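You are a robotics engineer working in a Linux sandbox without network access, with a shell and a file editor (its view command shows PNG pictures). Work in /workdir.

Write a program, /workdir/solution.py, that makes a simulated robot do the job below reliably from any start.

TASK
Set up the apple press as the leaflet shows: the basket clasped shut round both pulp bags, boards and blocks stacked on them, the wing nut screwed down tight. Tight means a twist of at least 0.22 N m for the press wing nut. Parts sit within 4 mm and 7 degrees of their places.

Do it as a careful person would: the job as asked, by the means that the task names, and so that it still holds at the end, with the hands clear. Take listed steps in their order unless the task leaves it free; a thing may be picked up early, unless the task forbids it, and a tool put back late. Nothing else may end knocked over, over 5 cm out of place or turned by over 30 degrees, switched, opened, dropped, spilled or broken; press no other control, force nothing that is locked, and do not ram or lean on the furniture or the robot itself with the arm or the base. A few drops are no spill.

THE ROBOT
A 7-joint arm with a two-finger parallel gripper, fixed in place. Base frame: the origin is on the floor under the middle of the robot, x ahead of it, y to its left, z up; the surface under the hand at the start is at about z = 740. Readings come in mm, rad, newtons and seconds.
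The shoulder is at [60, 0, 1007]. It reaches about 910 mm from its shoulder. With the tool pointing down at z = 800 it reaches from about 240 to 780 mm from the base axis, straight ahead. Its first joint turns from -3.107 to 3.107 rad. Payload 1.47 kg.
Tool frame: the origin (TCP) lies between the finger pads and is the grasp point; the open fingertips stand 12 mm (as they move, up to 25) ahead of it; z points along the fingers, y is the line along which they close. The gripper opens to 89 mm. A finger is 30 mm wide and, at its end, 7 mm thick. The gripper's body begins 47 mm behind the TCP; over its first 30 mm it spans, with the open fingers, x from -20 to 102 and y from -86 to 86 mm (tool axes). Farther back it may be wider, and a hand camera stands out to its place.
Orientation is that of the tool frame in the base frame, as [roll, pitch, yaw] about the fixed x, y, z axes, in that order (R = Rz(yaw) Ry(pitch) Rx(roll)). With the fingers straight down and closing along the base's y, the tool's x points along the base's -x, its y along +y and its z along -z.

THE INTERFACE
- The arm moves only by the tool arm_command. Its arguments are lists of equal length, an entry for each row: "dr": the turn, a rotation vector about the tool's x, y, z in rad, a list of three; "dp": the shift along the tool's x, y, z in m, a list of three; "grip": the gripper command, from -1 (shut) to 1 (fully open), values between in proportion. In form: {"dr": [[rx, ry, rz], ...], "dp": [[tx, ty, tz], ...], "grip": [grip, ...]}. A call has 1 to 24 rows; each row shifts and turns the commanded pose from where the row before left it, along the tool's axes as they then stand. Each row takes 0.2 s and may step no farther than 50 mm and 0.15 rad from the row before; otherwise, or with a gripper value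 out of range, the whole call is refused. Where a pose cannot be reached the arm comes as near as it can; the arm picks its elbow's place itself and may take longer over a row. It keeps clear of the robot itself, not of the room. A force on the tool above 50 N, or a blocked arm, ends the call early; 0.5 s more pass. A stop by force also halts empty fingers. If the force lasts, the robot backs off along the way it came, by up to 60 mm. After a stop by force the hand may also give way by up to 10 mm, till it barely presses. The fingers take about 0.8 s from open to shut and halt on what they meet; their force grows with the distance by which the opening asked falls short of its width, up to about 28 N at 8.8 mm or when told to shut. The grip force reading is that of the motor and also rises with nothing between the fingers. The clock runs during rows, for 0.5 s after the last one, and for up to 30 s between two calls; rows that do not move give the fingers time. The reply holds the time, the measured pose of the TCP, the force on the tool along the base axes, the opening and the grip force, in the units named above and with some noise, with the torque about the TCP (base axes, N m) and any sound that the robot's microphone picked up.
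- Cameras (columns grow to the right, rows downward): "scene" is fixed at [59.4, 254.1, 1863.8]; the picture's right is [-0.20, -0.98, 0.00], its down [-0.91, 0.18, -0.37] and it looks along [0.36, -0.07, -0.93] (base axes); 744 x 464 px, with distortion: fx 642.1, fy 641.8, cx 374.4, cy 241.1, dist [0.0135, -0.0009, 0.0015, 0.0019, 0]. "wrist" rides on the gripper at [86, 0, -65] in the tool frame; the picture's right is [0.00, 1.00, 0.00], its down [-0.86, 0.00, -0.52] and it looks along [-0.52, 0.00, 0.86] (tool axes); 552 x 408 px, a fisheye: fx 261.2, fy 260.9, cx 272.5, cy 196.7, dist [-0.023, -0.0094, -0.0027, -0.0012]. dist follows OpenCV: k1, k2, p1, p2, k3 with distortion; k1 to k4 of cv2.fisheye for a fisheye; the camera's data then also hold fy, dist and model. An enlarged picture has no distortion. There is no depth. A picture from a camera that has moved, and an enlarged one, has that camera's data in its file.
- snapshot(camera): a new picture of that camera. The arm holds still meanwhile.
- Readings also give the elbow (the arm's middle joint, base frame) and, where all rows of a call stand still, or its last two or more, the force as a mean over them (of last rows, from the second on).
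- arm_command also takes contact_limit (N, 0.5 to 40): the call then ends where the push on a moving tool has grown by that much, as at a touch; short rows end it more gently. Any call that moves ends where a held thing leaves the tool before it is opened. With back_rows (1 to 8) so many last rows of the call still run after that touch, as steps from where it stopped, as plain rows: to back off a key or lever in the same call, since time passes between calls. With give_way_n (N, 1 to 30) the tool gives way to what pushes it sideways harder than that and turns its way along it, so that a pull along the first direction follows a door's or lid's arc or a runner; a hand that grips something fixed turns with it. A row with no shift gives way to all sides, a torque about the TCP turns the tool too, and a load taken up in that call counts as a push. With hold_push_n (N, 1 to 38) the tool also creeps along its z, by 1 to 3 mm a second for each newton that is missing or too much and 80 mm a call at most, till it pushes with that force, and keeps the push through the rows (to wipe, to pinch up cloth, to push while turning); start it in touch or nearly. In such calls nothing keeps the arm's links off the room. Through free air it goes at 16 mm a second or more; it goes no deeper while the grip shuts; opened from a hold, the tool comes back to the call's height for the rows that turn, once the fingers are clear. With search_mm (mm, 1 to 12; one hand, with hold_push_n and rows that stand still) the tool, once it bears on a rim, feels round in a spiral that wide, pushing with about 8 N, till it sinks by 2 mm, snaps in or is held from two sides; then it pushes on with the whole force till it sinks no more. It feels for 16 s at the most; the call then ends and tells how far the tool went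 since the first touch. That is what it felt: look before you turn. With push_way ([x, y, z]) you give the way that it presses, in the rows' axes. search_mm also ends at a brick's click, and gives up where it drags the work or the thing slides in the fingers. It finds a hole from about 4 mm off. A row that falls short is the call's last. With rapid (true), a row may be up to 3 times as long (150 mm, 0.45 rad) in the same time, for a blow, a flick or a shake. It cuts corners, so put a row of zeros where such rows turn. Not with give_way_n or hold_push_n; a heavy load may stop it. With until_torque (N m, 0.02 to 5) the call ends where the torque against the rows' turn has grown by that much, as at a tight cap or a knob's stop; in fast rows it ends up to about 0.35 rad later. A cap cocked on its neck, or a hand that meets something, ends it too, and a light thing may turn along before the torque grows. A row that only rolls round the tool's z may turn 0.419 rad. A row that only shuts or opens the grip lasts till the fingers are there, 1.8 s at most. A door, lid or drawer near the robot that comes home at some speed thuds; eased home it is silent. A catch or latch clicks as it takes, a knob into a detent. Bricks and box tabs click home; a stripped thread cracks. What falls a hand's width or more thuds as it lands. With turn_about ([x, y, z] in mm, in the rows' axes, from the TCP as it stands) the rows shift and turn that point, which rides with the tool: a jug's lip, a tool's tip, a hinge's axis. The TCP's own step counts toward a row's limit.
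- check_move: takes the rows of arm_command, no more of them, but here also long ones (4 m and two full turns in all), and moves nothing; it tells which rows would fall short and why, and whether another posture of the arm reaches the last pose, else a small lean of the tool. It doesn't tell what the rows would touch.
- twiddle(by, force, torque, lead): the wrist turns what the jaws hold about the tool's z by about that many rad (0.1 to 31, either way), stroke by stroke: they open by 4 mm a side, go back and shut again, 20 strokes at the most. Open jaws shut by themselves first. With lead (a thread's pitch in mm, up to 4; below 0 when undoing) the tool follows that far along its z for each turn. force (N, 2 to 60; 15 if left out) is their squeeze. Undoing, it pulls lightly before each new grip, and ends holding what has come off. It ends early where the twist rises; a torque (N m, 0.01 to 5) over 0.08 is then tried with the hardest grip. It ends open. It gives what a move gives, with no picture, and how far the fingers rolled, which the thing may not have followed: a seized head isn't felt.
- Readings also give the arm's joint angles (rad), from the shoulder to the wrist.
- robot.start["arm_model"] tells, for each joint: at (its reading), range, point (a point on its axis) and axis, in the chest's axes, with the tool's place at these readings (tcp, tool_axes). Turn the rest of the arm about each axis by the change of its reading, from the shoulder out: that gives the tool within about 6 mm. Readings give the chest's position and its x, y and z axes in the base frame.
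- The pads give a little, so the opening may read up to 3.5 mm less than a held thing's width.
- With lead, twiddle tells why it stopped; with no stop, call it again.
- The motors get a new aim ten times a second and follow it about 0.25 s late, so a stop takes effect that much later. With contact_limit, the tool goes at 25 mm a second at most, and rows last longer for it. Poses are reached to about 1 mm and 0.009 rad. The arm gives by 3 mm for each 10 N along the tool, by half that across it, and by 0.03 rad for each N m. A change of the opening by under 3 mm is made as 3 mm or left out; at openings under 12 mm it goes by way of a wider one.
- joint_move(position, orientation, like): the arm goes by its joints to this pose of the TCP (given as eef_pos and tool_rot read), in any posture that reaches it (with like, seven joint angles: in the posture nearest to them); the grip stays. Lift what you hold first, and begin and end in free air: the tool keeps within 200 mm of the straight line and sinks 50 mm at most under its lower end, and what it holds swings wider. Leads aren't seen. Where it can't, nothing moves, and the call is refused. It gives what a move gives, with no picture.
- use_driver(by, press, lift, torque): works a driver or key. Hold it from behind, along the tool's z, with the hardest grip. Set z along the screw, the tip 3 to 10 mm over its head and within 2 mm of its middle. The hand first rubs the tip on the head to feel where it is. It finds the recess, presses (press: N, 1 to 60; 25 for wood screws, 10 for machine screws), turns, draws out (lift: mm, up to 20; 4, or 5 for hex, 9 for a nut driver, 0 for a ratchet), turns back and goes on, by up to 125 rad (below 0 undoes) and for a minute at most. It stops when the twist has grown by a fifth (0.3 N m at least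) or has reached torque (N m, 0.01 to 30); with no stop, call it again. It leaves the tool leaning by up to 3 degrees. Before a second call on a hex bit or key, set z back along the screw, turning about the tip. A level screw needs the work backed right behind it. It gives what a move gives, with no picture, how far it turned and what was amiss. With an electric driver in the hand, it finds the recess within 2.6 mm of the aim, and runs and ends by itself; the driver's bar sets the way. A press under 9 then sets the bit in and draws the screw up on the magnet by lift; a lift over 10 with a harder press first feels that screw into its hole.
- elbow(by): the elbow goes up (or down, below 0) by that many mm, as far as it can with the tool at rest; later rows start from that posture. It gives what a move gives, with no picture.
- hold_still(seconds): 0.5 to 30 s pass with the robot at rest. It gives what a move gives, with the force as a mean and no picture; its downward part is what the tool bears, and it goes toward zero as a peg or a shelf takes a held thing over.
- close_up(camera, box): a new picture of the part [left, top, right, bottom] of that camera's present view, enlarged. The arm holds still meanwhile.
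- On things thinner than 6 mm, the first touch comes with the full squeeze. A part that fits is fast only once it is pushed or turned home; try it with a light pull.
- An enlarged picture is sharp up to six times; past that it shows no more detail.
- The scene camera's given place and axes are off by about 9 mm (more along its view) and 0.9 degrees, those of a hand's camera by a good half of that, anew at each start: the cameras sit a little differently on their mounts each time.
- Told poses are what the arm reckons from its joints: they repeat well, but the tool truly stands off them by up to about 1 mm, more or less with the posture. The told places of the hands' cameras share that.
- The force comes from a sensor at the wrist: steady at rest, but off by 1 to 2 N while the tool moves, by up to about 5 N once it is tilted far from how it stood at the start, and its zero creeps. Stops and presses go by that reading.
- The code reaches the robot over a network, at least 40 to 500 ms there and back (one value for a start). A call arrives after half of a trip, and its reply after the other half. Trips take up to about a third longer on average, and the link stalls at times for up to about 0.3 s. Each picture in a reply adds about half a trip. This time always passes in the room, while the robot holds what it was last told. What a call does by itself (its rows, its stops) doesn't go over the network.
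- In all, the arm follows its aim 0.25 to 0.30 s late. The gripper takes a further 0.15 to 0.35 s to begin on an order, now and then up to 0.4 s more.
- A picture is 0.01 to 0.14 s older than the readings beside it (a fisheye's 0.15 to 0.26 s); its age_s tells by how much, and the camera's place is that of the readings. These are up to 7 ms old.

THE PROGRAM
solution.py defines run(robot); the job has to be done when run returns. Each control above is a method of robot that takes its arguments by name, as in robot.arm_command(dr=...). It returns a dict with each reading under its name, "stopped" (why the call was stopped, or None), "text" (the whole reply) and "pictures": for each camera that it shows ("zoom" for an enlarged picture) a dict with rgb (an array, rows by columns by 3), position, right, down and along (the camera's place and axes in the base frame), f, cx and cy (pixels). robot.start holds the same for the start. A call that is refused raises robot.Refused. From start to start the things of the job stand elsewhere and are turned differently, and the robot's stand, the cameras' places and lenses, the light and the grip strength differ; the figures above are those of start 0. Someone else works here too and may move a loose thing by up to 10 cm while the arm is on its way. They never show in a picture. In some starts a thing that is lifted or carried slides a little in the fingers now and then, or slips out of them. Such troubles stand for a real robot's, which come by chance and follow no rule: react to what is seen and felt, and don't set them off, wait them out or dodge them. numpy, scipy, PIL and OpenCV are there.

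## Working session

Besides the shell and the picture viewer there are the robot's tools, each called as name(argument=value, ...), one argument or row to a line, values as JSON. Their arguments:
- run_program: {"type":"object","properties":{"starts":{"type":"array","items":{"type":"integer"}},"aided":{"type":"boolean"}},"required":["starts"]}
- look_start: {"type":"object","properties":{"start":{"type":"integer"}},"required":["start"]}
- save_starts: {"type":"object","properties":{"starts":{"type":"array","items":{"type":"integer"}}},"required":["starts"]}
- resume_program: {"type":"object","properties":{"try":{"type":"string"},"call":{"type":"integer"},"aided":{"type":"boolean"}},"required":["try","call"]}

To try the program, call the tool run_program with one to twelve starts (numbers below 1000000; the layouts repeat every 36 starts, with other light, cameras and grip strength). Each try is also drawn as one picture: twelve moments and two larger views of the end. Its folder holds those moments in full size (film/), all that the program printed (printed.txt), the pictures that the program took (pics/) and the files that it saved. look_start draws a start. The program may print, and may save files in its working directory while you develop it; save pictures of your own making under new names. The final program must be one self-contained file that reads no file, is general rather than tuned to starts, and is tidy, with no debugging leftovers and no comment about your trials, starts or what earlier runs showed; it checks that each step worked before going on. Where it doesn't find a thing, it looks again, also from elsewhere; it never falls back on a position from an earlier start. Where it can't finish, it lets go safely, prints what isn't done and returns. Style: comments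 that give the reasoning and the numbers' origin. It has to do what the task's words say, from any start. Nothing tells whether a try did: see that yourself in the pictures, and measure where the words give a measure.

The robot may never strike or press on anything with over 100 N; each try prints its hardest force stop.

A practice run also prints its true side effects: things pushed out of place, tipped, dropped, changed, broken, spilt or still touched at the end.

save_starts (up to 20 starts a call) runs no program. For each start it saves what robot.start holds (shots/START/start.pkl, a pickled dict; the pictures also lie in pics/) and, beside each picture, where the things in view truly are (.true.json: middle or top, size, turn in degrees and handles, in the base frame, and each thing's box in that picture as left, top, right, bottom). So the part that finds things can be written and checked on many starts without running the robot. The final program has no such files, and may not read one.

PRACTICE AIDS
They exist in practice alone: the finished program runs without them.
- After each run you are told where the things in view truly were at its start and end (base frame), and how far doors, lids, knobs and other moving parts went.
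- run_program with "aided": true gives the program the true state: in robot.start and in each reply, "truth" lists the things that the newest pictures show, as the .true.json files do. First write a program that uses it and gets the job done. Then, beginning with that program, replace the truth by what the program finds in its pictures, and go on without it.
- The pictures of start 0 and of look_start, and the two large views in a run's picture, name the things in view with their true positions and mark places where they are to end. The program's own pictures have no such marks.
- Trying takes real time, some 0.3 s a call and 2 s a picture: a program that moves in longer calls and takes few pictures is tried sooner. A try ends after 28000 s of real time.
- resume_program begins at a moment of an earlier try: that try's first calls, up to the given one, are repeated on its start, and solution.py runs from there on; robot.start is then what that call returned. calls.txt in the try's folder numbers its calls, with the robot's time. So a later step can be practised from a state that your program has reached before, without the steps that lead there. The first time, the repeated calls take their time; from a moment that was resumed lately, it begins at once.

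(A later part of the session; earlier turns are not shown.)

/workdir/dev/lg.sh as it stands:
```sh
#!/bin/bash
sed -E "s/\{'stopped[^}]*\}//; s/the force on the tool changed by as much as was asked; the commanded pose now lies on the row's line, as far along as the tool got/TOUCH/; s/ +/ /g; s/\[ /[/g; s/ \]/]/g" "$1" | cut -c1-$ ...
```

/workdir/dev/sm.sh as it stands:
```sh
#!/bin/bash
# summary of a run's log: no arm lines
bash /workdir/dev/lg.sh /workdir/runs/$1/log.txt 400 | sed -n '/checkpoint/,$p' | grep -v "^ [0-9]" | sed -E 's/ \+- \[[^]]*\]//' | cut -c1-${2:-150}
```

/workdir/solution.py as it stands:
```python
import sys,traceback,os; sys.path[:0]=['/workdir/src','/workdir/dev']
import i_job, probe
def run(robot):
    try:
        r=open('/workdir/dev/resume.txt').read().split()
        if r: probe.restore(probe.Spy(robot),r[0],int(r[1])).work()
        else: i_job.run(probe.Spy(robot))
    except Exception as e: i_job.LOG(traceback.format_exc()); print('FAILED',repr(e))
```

```bash
cd /workdir
bash dev/sm.sh 019_start2 120 | grep -E "^==|lowered|seated|LOST|SLIP|turn|slow|checkp" | awk '/checkpoint/{c=$2;next} /^==/{printf "\n%s %s %s %s %s %s %s |",c,$2,$4,$5,$6,$7,$8;next} /^turn|^slow/{printf " %s %s %.2f %.1f;",$1,$2,$3,$4;next} {printf "%s",$0}'; echo; bash dev/sm.sh 019_start2 | grep -E "seated|lowered" -B1 -A1 | grep -E "err"
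```

```text
34 basket 0.1 drop 0 tilt 15 | lowered 3.2 drop 0.0 True seated [-0. -0.6 0.1 -0. 0.3 0.5] 0.58 n443
57 basket 0.1 drop 0 tilt 15 | lowered 0.2 drop 0.0 True seated [-1.2 0.5 -0.1 -0.2 -0. -0.] 0.61 n463
78 clasp 0.0 drop 0 tilt 8 | lowered -0.9 drop 0.0 True seated [-1.1 0.3 -0.7 0.8 -0.3 -0.3] 0.52 n440
102 clasp 0.0 drop 0 tilt 8 | lowered -1.8 drop 0.0 False seated [-0.3 0.6 -1.1 -0.8 -0.1 0.] 0.59 n380
125 bag 2.5 drop 23 tilt 8 |SLIP bag [634.4 264.4 806.4]LOST bag
144 bag 2.5 drop 23 tilt 8 | lowered 0.7 drop 23.203125 False seated [-2.7 -1.8 1.5 1.5 -0.9 3.1] 0.46 n248
168 bag 2.5 drop 24 tilt 8 | lowered -0.8 drop 23.71875 False seated [2.5 -2.1 2.3 0.4 1.9 -0.1] 0.56 n259
195 board 1.0 drop 4 tilt -8 | lowered -0.3 drop 3.75 False seated [0.4 -1.1 -0.3 0.9 0.2 1.6] 0.67 n289
215 board 1.0 drop 3 tilt -8 |LOST board
230 board 0.9 drop 4 tilt 8 | lowered -0.4 drop 3.75 False seated [-0.1 -1.5 0.9 -0.5 0.4 -0.6] 0.66 n339
250 block 1.9 drop 0 tilt 15 | lowered -1.7 drop 0.0 True seated [-2.2 -0.4 -1.3 0.4 -1. -0.2] 0.82 n283
270 block 1.2 drop 2 tilt 0 | lowered 0.2 drop 1.5 False seated [0. -1.9 0.2 -0.1 1.7 0.1] 0.77 n281
294 block 1.1 drop 0 tilt 0 | lowered -1.7 drop 0.0 True seated [-0.9 -1.8 -1.4 1.4 0.2 -0.3] 0.68 n305
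318 block 1.1 drop 0 tilt 0 | lowered -0.9 drop 0.0 True seated [-1.8 -0.8 -0.7 -1.4 -0.2 -0.1] 0.56 n298
339 plate 0.0 drop 0 tilt -0 | lowered -0.4 drop 0.0 True seated [-0.6 -0.9 -1.1 0.3 0.3 0.1] 0.58 n882
360 nut 0.0 drop 0 tilt 0 | lowered -0.9 drop 0.0 True turn -0.73 0.02 242.1; turn 0.08 0.04 241.7; turn 0.88 0.05 241.2; turn 1.74 0.04 241.0; turn 2.66 0.05 240.7; turn 2.81 0.05 240.6; turn 0.67 0.00 240.3; turn 1.59 0.00 240.3; turn 2.53 0.00 239.9; turn 2.84 -0.01 239.8; turn 0.67 0.01 239.3; turn 1.61 0.00 238.9; turn 2.56 0.00 238.6; turn 2.88 -0.01 238.4; turn 0.7 0.01 237.7; turn 1.65 0.00 237.4; turn 2.6 -0.01 237.0; turn 2.84 -0.01 236.9; turn 0.65 0.02 236.9; turn 1.6 0.01 236.8; turn 2.56 0.00 236.7; turn 2.89 0.01 236.5; turn 0.7 0.02 235.6; turn 1.65 0.02 235.2; turn 2.61 -0.01 234.7; turn 2.86 -0.03 234.4; turn 0.68 0.02 234.1; turn 1.62 0.01 234.0; turn 2.59 -0.01 233.3; turn 2.83 -0.01 233.1; turn 0.65 -0.03 232.9; turn 1.6 0.00 232.7; turn 2.55 -0.03 232.7; turn 2.88 -0.02 232.6; turn 0.71 0.02 231.6; turn 1.65 0.00 230.9; turn 2.62 -0.04 230.4; turn 2.85 -0.04 230.4; turn 0.68 0.05 229.9; turn 1.62 0.05 229.2; turn 2.59 0.00 228.7; turn 2.83 0.05 228.8; turn 0.65 -0.02 228.5; turn 1.6 -0.02 227.9; turn 2.56 -0.07 227.6; turn 2.88 -0.11 227.6; turn 0.71 0.00 227.1; turn 1.58 -0.10 226.6; slow 1.609 0.06 226.5; slow 1.649 0.11 226.5; slow 1.691 0.01 226.5; slow 1.733 0.10 226.5; slow 1.772 0.10 226.4; slow 1.808 0.15 226.6; slow 1.845 0.19 226.6; slow 1.888 0.23 226.5; slow 1.923 0.10 226.5; slow 1.963 0.11 226.5; slow 2.004 0.18 226.5; slow 2.046 0.22 226.4;
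 #22 err basket [0.7 -1.2 -0.7] y-0.2 lean 0.2/0 pan [-0.5 -0.9 -0.7] y-0.1 lean 0.0/0
 #23 err basket [0.4 -1.6 -0.2] y0.4 lean 0.3/0 pan [-0.3 -1.1 -0.4] y-0.1 lean 0.0/0
 #28 err basket [-1.7 0.8 -0.7] y-0.3 lean 0.4/1 pan [-1.1 0.2 -0.8] y-0.5 lean 0.0/0
 #29 err basket [-2.1 0.3 -0.6] y-0.6 lean 0.2/0 pan [-1.2 0.1 -0.6] y-0.5 lean 0.0/0
 #35 err clasp [-1.3 1.2 -0.3] y-0.1 lean 0.7/3 pan [-1. -0.1 0.6] y-0.2 lean 0.0/0
 #36 err clasp [-1. 2.1 -3.] y0.4 lean 0.8/0 pan [-0.2 -0.3 -2.3] y-0.3 lean 0.0/0
 #41 err clasp [0.8 -2.6 -2.4] y0.1 lean 0.4/2 pan [-0.1 -3.1 -0.5] y-0.2 lean 0.0/0
 #42 err clasp [0.1 -1.5 -1.3] y-0.2 lean 0.8/0 pan [-0.4 -3.1 -0.2] y-0.2 lean 0.0/0
 #53 err bag [-0.9 -0.2 -0.2] y0.7 lean 0.3/2 pan [-0.8 -0.4 -0.1] y-0.0 lean 0.0/0
 #54 err bag [-1.1 0.1 0.6] y0.0 lean 1.7/0 pan [-0.2 -1.1 -0.8] y-0.1 lean 0.0/0
 #61 err bag [0.5 -0. -0.6] y-0.1 lean 0.6/1 pan [-0.4 -0.8 -0.3] y-0.3 lean 0.0/0
 #62 err bag [-0.7 1.1 2.8] y-0.4 lean 2.0/0 pan [-0.3 -1. 0.5] y-0.3 lean 0.0/0
 #67 err board [-0.5 -2.4 -0.7] y-0.1 lean 0.3/1 pan [-0.3 -1.8 0.4] y-0.4 lean 0.0/0
 #68 err board [-0.1 -1. 0.3] y-0.3 lean 0.9/0 pan [-0.2 -1.6 0.6] y-0.4 lean 0.0/0
 #78 err board [-0.4 0.6 -0.5] y1.0 lean 0.5/1 pan [-0.1 -0.8 -0.8] y-0.2 lean 0.0/0
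 #79 err board [-0.7 -0.1 0.2] y0.1 lean 0.7/0 pan [-0.4 -0.8 -0.7] y-0.2 lean 0.0/0
 #84 err block [-1.5 -1.2 -1.6] y-0.4 lean 0.2/1 pan [-1.4 -1.1 0.] y-0.2 lean 0.0/0
 #85 err block [-1.6 -0.7 -1.3] y-0.4 lean 1.1/0 pan [-1.6 -1.3 -0.] y-0.3 lean 0.0/0
 #92 err block [-2.1 -0.6 -1.1] y0.2 lean 0.4/1 pan [-1.5 -1.4 0.3] y-0.2 lean 0.0/0
 #93 err block [0.8 -1.2 0.4] y-0.1 lean 1.7/0 pan [-1.2 -1.3 0.2] y-0.2 lean 0.0/0
 #100 err block [-0. -1.6 -1.3] y-0.3 lean 0.1/1 pan [-0.2 -1.2 0.6] y-0.4 lean 0.0/0
 #101 err block [-0.4 -1.9 -0.9] y0.3 lean 1.4/0 pan [-0.5 -1.2 0.5] y-0.4 lean 0.0/0
 #106 err block [-0.9 2.5 -0.9] y-0.0 lean 1.5/1 pan [-1.2 -1.9 -0.] y-0.4 lean 0.0/0
 #107 err block [-1. 2.1 -1.3] y-0.4 lean 1.5/0 pan [-1.1 -0.9 -0.6] y-0.4 lean 0.0/0
 #112 err plate [-0.2 -1.1 -0.9] y-46.4 lean 0.5/1 pan [-0.6 -0.6 -0.2] y-0.1 lean 0.0/0
 #113 err plate [0.2 -1.2 -0.9] y-46.4 lean 0.4/0 pan [-0.2 -1.2 0.2] y-0.5 lean 0.0/0
 #118 err nut [0.3 -1.3 -0.9] y0.4 lean 3.1/2 pan [-0.6 -0.5 -0.7] y-0.1 lean 0.0/0
```

```bash
cd /workdir; bash dev/sm.sh 019_start0 130 | sed -n '/== bag/,$p' | head -32; ls -l --time-style=full-iso runs/019_start*/{solution.py,log.txt} | cut -c30-
```

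```text
== bag cost 2.5 drop 23 tilt 8 [28.3 29.4 97.4]
 press [511.4 156.2 738.5] [3.1 -4.6 0.6 -0.] 0.54 n40
sight bag [367.2 397.1 783.1] [0.5 -1.5 -0.] [84.9 67.8] 1.32
 #42 err bag [-0.5 -1.9 -2.1] y-0.3 lean 0.0/0
sight bag [367.8 396.4 783.1] [0.6 -0.7 -0.] [24.1 60.1] 0.66
 #43 err bag [0.1 -2.6 -2.1] y-0.4 lean 0.0/0
LOST bag
 press [506.8 158.9 737.4] [-1.5 -1.8 -0.5 0.] 0.27 n1634
checkpoint 136
== bag cost 2.5 drop 23 tilt 8 [28.3 29.4 97.4]
 press [511.5 155.6 738.6] [3.2 -5.2 0.7 -0.] 0.47 n41
sight bag [367.5 397.3 783.1] [0.2 -0.6 -0.] [85.5 66.8] 1.32
 #47 err bag [-0.1 -1.7 -2.1] y-0.4 lean 0.0/0
sight bag [367.7 396.2 783.1] [0.2 -1.1 -0.] [23.3 58.6] 0.64
 #48 err bag [0. -2.8 -2.1] y-0.5 lean 0.0/0
LOST bag
 press [506.9 158.5 737.7] [-1.4 -2.2 -0.2 -0.1] 0.28 n1632
checkpoint 148
== bag cost 2.5 drop 23 tilt 8 [28.3 29.4 97.4]
 press [511.3 155.9 738.5] [3. -4.9 0.7 -0.] 0.51 n40
sight bag [367.2 397.1 783.1] [-0.3 -0.8 -0.] [85.7 65.2] 1.31
 #52 err bag [-0.5 -1.9 -2.1] y-0.4 lean 0.0/0
sight bag [367.8 396.1 783.1] [0.6 -1. -0.] [23.3 60.3] 0.65
 #53 err bag [0.1 -2.9 -2.1] y-0.4 lean 0.0/0
LOST bag
 press [507. 158.5 737.9] [-1.3 -2.2 0. -0.] 0.28 n1626
checkpoint 160
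== bag cost 2.5 drop 23 tilt 8 [28.3 29.4 97.4]
 press [511.7 155.5 738.6] [3.3 -5.2 0.7 -0.] 0.48 n40
sight bag [367.4 396.7 783.1] [-0.1 -1.2 0.] [82.7 61.9] 1.26
 #57 err bag [-0.2 -2.2 -2.1] y-0.5 lean 0.0/0
sight bag [367.8 396.4 783.1] [0.4 -0.3 -0.] [24.4 61.5] 0.67
5 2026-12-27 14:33:06.461376267 +0000 runs/019_start0/log.txt
8 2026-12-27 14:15:45.584059224 +0000 runs/019_start0/solution.py
2 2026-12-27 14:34:35.621379340 +0000 runs/019_start2/log.txt
8 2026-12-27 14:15:43.478935812 +0000 runs/019_start2/solution.py
```

```bash
cd /workdir; ls; ls src dev; wc -l src/*.py
```

```text
dev
mont.py
pics
runs
shots
solution.py
src
start0
tmp
dev:
__pycache__
dv.py
geo.py
job0.py
lg.sh
lib0.py
m1.py
m10.py
m11.py
m12.py
m13.py
m14.py
m15.py
m16.py
m17.py
m18.py
m19.py
m2.py
m20.py
m21.py
m22.py
m3.py
m4.py
m5.py
m6.py
m7.py
m8.py
m9.py
meas.py
ov.py
probe.py
q1.py
resume.txt
sm.sh
t1.py
t2.py
t3.py
t4.py
t5.py
t6.py
tr.py

src:
__pycache__
a_geometry.py
b_parts.py
c_vision.py
d_arm.py
e_eyes.py
f_find.py
g_plan.py
h_scout.py
i_job.py
  206 src/a_geometry.py
  118 src/b_parts.py
  197 src/c_vision.py
  145 src/d_arm.py
  136 src/e_eyes.py
  229 src/f_find.py
  212 src/g_plan.py
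  176 src/h_scout.py
  318 src/i_job.py
 1737 total
```

```bash
cd /workdir; cat src/a_geometry.py src/b_parts.py
```

```text
import collections
import functools
import itertools

import numpy as np
import cv2
from scipy.spatial import ConvexHull
from scipy.spatial.transform import Rotation

inv = np.linalg.inv
norm = np.linalg.norm
rad = np.radians
UP = np.array([0.0, 0.0, 1.0])


# ---------------------------------------------------------------- poses (4 x 4, mm)

def pose(place=(0, 0, 0), turn=(0, 0, 0)):
    """A pose from a place and either a rotation vector or a rotation matrix."""
    T = np.eye(4)
    T[:3, :3] = turn if np.ndim(turn) == 2 else Rotation.from_rotvec(turn).as_matrix()
    T[:3, 3] = place
    return T


def flat(x, y, z, yaw=0.0):
    return pose((x, y, z), (0, 0, yaw))


def apply(T, points):
    return np.asarray(points, float) @ T[:3, :3].T + T[:3, 3]


def shifted(T, by):
    return pose(by) @ T


def turn_of(T):
    return Rotation.from_matrix(T[:3, :3]).as_rotvec()


def yaw_of(T):
    return np.arctan2(T[1, 0], T[0, 0])


def lean_of(T):
    return np.arccos(np.clip(T[2, 2], -1, 1))


def wrap(angle):
    return (angle + np.pi) % (2 * np.pi) - np.pi


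def nudged(T, pivot, shift, turn):
    """T turned about a pivot and shifted, both in the frame that T is given in."""
    return pose(pivot + shift, turn) @ shifted(T, -pivot)


def between(A, B, share):
    """The pose that share of the way from A to B, straight and turning evenly."""
    turned = A[:3, :3] @ pose(turn=share * turn_of(inv(A) @ B))[:3, :3]
    return pose(A[:3, 3] + share * (B[:3, 3] - A[:3, 3]), turned)


# ---------------------------------------------------------------- shapes

def arc(r, first=0, last=360, n=48, at=(0, 0)):
    a = rad(np.linspace(first, last, n + 1))
    return np.c_[r * np.cos(a), r * np.sin(a)] + at


def level(xy, z):
    return np.c_[xy, np.full(len(xy), float(z))]


def prism(xy, low, high):
    return np.r_[level(xy, low), level(xy, high)]


def disc(r, low, high, n=32, at=(0, 0)):
    return prism(arc(r, n=n, at=at)[1:], low, high)


def box(x0, x1, y0, y1, low, high):
    return prism(np.array([[x0, y0], [x1, y0], [x1, y1], [x0, y1]], float), low, high)


def mirrored(points, axis):
    """The points and their mirror image."""
    return [points, points * (1 - 2 * np.eye(3)[axis])]


# How the materials differ from the table in the logarithms of brightness, redness and blueness (measured).
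PLAIN, WARM, BROWN, RED, DARK = np.array([[0, 0, 0], [-0.1, 0.3, -0.3], [-0.35, 0.5, -0.4], [-0.6, 1.2, 0.1], [-1.1, 0, 0.2]])


class Shape:
    """A thing as convex solids, with points along their edges for matching and for clearances.

    solids are (corners, tone) pairs; shells are alike but hide nothing; wires are extra lines such as
    the mouth of a hole; fillers hide and collide but are too rough to match against a picture.
    """

    def __init__(self, solids, wires=(), shells=(), fillers=(), step=2.5):
        self.faces, lines = [], []
        bodies = [*solids, *[(corners, None) for corners in fillers], *shells]
        for k, (corners, tone) in enumerate(bodies):
            hull = ConvexHull(corners)
            if k < len(solids) + len(fillers):
                self.faces.append(np.unique(hull.equations.round(5), axis=0))
            for f, (triangle, beside) in enumerate(zip(hull.simplices, hull.neighbors)):
                for j in range(3):
                    n1, n2 = hull.equations[f, :3], hull.equations[beside[j], :3]
                    if beside[j] > f and n1 @ n2 < 0.99999:
                        lines.append([*corners[triangle[j - 1]], *corners[triangle[j - 2]], *n1, *n2,
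                                      *(PLAIN if tone is None else tone), k, tone is not None])
        for wire in wires:
            lines += [[*a, *b, *np.zeros(9), -1, True] for a, b in zip(wire[:-1], wire[1:])]
        lines = np.array(lines)
        run = lines[:, 3:6] - lines[:, :3]
        length = norm(run, axis=1)
        count = np.maximum(1, np.round(length / step)).astype(int)
        line = np.repeat(np.arange(len(lines)), count)
        share = np.concatenate([(np.arange(n) + 0.5) / n for n in count])
        self.points = lines[line, :3] + run[line] * share[:, None]
        self.along = (run / length[:, None])[line]
        self.weight = (length / count / step)[line]
        self.side1, self.side2, self.tone = lines[line, 6:9], lines[line, 9:12], lines[line, 12:15]
        self.owner, self.drawn = lines[line, 15].astype(int), lines[line, 16] > 0
        self.crease = (self.side1 * self.side2).sum(1) < 0.75
        self.solids = [corners for corners, _ in bodies]
        self.corners = np.concatenate(self.solids)
        self.middle = (self.corners.min(0) + self.corners.max(0)) / 2
        self.radius = norm(self.corners - self.middle, axis=1).max()
        self.low = np.array([corners.min(0) for corners, _ in bodies[:len(self.faces)]])
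        self.high = np.array([corners.max(0) for corners, _ in bodies[:len(self.faces)]])
        # One point per 4 mm cell is enough for clearances.
        outline = np.r_[self.corners, self.points]
        self.probes = outline[np.unique(np.round(outline / 4), axis=0, return_index=True)[1]]

    def skin(self):
        """Points all over the solids' faces, about 8 mm apart."""
        points = []
        for corners in self.solids:
            for a, b, c in corners[ConvexHull(corners).simplices]:
                n = int(max(norm(b - a), norm(c - a), norm(c - b)) / 8) + 1
                i, j = np.tril_indices(n + 1)
                points.append(a + np.outer(i - j, b - a) / n + np.outer(j, c - a) / n)
        points = np.concatenate(points)
        return points[np.unique(np.round(points / (7, 7, 4)), axis=0, return_index=True)[1]]

    def hides(self, eye, points, owner=None):
        """Which of the points lie behind one of the solids, seen from eye (all in the shape's frame)."""
        ray = points - eye
        short_of = 1 - 0.4 / norm(ray, axis=1)
        hidden = np.zeros(len(points), bool)
        for k, faces in enumerate(self.faces):
            rate = ray @ faces[:, :3].T
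            meet = -(faces[:, :3] @ eye + faces[:, 3] + 0.05) / np.where(np.abs(rate) < 1e-9, 1e-9, rate)
            enter, leave = np.where(rate < 0, meet, 0).max(1), np.where(rate >= 0, meet, 1).min(1)
            hit = enter < np.minimum(leave, short_of)
            hidden |= hit if owner is None else hit & (owner != k)
        return hidden

    def visible(self, eye):
        """The edge points seen from eye, and which of them lie on an outline."""
        towards = eye - self.points
        front1, front2 = (towards * self.side1).sum(1) > 0, (towards * self.side2).sum(1) > 0
        outline = front1 != front2
        seen = np.flatnonzero(self.drawn & (outline | (self.crease & front1) | (self.owner < 0)))
        seen = seen[~self.hides(eye, self.points[seen], self.owner[seen])]
        return seen, outline[seen]

    def distance(self, points, limit):
        """The least distance of the points from the solids, up to limit; below 0 inside."""
        reach = max(limit, 0)
        for axis in (2, 0, 1):
            points = points[(points[:, axis] > self.low[:, axis].min() - reach)
                            & (points[:, axis] < self.high[:, axis].max() + reach)]
        if len(points):
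            close = ((points.max(0) > self.low - reach) & (points.min(0) < self.high + reach)).all(1)
            for k in np.flatnonzero(close):
                near = points[((points > self.low[k] - reach) & (points < self.high[k] + reach)).all(1)]
                if len(near):
                    limit = min(limit, (near @ self.faces[k][:, :3].T + self.faces[k][:, 3]).max(1).min())
        return limit


def clearance(shape, T, others, limit=15.0):
    """The gap between a shape at T and the nearest of others, a list of (shape, pose), up to limit."""
    for other, U in others:
        relative = inv(U) @ T
        if norm(apply(relative, shape.middle) - other.middle) < shape.radius + other.radius + limit:
            limit = other.distance(apply(relative, shape.probes), limit)
            limit = shape.distance(apply(inv(relative), other.probes), limit)
    return limit


np.set_printoptions(suppress=True, linewidth=220, precision=1)  # build: drop
KNOWN = {'stopped','time','eef_pos','tool_rot','ft_force','ft_torque','finger_gap','grip_force','joint angles','elbow','chest position','chest axes','text','pictures','truth','mean force',"joints allow a turn about the tool's z of", 'arm_model'}  # build: drop
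def LOG(*a): print(*a, file=open("log.txt", "a"))  # build: drop
STATE = dict(n=-1, truth=None)  # build: drop
def KEEP(p, gap): import pickle; pickle.dump({**p, 'gap': gap, 'truth': STATE['truth']}, open("pics.pks", "ab")); STATE['n'] += 1; return STATE['n']  # build: drop
def TRUE(job, thing, view): import probe; probe.compare(job, thing, view)  # build: drop
def HOOK(name, *a): import probe; getattr(probe, "on_" + name, lambda *a: 0)(*a)  # build: drop
from a_geometry import *  # build: drop


# ---------------------------------------------------------------- the press and the hand (mm, measured)
# Each part's frame lies in its underside. Basket halves, bags and boards have it on the axis of their
# arc, which bulges toward +y. The pan has it on the table under the spindle, x along the black keys.

FLOOR, SPINDLE_TOP, EYE_X = 42.0, 215.0, 72.0
HEIGHT = dict(basket=94.0, clasp=50.0, bag=88.0, board=14.0, block=20.0, plate=16.0, nut=24.0)


def sector(inner, outer, first, last, low, high):
    return prism(np.r_[arc(outer, first, last, 2), arc(inner, first, last, 1)], low, high)


def half_moon(r, chord):
    first = np.degrees(np.arcsin(chord / r))
    return arc(r, first, 180 - first, 24)


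def ball(r, at):
    rings = [level(arc(r * np.cos(a), n=16)[1:], r * np.sin(a)) for a in rad(np.linspace(-80, 80, 9))]
    return np.concatenate(rings)[:, [2, 0, 1]] + at


def make_pan():
    spindle = np.r_[disc(6.1, FLOOR, 213.5, 24), level(arc(4.8, n=24)[1:], SPINDLE_TOP)]
    keys = [(key, DARK) for key in mirrored(box(50.3, 74.3, -1.6, 1.6, FLOOR, 48), 0)]
    bowl = np.r_[level(arc(90, n=96)[1:], 40), level(arc(91, n=96)[1:], 57)]
    return Shape([(spindle, PLAIN), *keys], [level(arc(87.9, n=96), 57)], [(bowl, RED)])


def make_basket():
    staves = [sector(55, 62, middle - 8.85, middle + 8.85, 0, 94) for middle in 90 + 20.4 * np.arange(-3.5, 4)]
    ends = mirrored(box(49.3, 62.8, 2, 6.6, 0, 94), 0)
    eyes = mirrored(disc(6.25, 68.5, 82, 20, (EYE_X, 6.4)), 0)
    mouths = mirrored(level(arc(4.4, n=20, at=(EYE_X, 6.4)), 82), 0)
    shape = Shape([(wood, WARM) for wood in staves + ends] + [(eye, RED) for eye in eyes], mouths, step=2.0)
    # The staves' outer edges run too close to the hoops to be told from them.
    shape.drawn &= (norm(shape.points[:, :2], axis=1) < 61.2) | (shape.points[:, 1] < 5) | (np.abs(shape.points[:, 0]) > 64)
    return shape


def make_clasp():
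    prongs = mirrored(np.r_[disc(2.4, 3.5, 26, 12, (0, 6.1)), disc(0.4, 0, 0.1, 12, (0, 6.1))], 1)
    return Shape([(steel, PLAIN) for steel in [box(-2.4, 2.4, -10, 10, 26, 50), *prongs]], step=1.0)


def make_bag():
    """A half cylinder rounded by 6 mm at its corners and 4 mm at its ends, so that only its outline shows."""
    rings = []
    for bend in rad([0, 30, 60, 90]):
        inset, short = 4 * (1 - np.cos(bend)), 4 * (1 - np.sin(bend))
        outline = np.r_[arc(51.8 - inset, 20, 160, 18), arc(6 - inset, 185, 270, 3, (-43, 15.5)),
                        arc(6 - inset, -90, -5, 3, (43, 15.5))]
        rings.append(prism(outline, 2 + short, 88.5 - short))
    return Shape([(np.concatenate(rings), WARM)])


def make_nut():
    arms = mirrored(disc(4.5, 15, 44, 16)[:, [2, 0, 1]] + (0, 0, 14), 0)
    knobs = mirrored(ball(7.6, (48.2, 0, 14.5)), 0)
    return Shape([(iron, RED) for iron in [disc(15.8, 0, 24, 40), *arms, *knobs]],
                 [level(arc(6.2, n=32), 24)], step=1.5)


def upright(yz, x0, x1):
    return prism(np.array(yz, float), x0, x1)[:, [2, 0, 1]]


def make_stand():
    """A leaflet's stand: a board that leans back by 30 degrees over a foot plate, on two gussets."""
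    board = upright([(0, 2), (150, 264), (152.6, 262.5), (3.5, 2)], -210, 210)
    gussets = mirrored(upright([(3.5, 2), (183, 2), (123, 210)], 126, 128), 0)
    return Shape([(card, PLAIN) for card in [board, box(-210, 210, 0, 194, 0, 2), *gussets]], step=6)


SHAPE = dict(
    pan=make_pan(), basket=make_basket(), clasp=make_clasp(), bag=make_bag(), nut=make_nut(), stand=make_stand(),
    board=Shape([(prism(half_moon(53.2, 8), 0, 14), BROWN)]),
    block=Shape([(box(-42, 42, -12, 12, 0, 20), WARM)]),
    plate=Shape([(disc(37, 0, 5, 64), DARK), (disc(13.8, 5, 16, 32), DARK)], [level(arc(6.6, n=24), 16)], step=1.5),
    holder=Shape([(box(-50, 50, -22, 22, 0, 24), WARM)]),
)
# What the pan blocks: the bowl on its legs, the spindle, and the spout, which may be on either side.
PAN_BULK = Shape([(disc(91, 0, 57), RED), (box(-8, 8, -122, 122, 0, 50), RED), (disc(6.1, 57, SPINDLE_TOP, 12), PLAIN)])


def fingertip(gap):
    """How far the fingertips stand ahead of the TCP: they swing on 55 mm links as the jaws close."""
    return np.sqrt(55.0 ** 2 - (gap / 2 - 9) ** 2) - 29.9


def blade(half, r, end, near, far):
    """A layer of a finger with rounded corners, in a frame at the fingertip on the pad's face."""
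    outline = np.r_[arc(r, 0, 90, 3, (half - r, end - r)), arc(r, 90, 180, 3, (r - half, end - r)),
                    [[-half, -38.2], [half, -38.2]]]
    return prism(outline, near, far)[:, [0, 2, 1]]


FINGER = [blade(15, 4.3, -1.15, 0, 2), blade(15.1, 3.6, 0.2, 2, 6.9), box(-6.9, 6.9, 6.9, 13.9, -45, -11)]


def jaws(gap):
    """Corners of the fingers' layers, and of rough blocks for their links and the palm, in the tool frame."""
    tip = np.array([0, gap / 2, fingertip(gap)])
    links = np.r_[box(-13, 13, 4, 15, -48, -30) + tip, box(-13, 13, 8, 26, -50, -45),
                  box(-7, 7, 30, 48.5, -76, -68) + tip]
    return ([side for layer in FINGER for side in mirrored(layer + tip, 1)],
            [*mirrored(links, 1), box(-22, 25, -50, 50, -125, -47)])


@functools.cache
def hand(gap):
    """The whole hand with camera and wrist, at an opening in whole mm."""
    fingers, palm = jaws(gap)
    behind = [box(20, 105, -16, 16, -95, -47), box(-56, -30, -25, 25, -118, -78), disc(50, -290, -125, 12)]
    return Shape([(layer, DARK) for layer in fingers], fillers=palm + behind, step=3.0)
```

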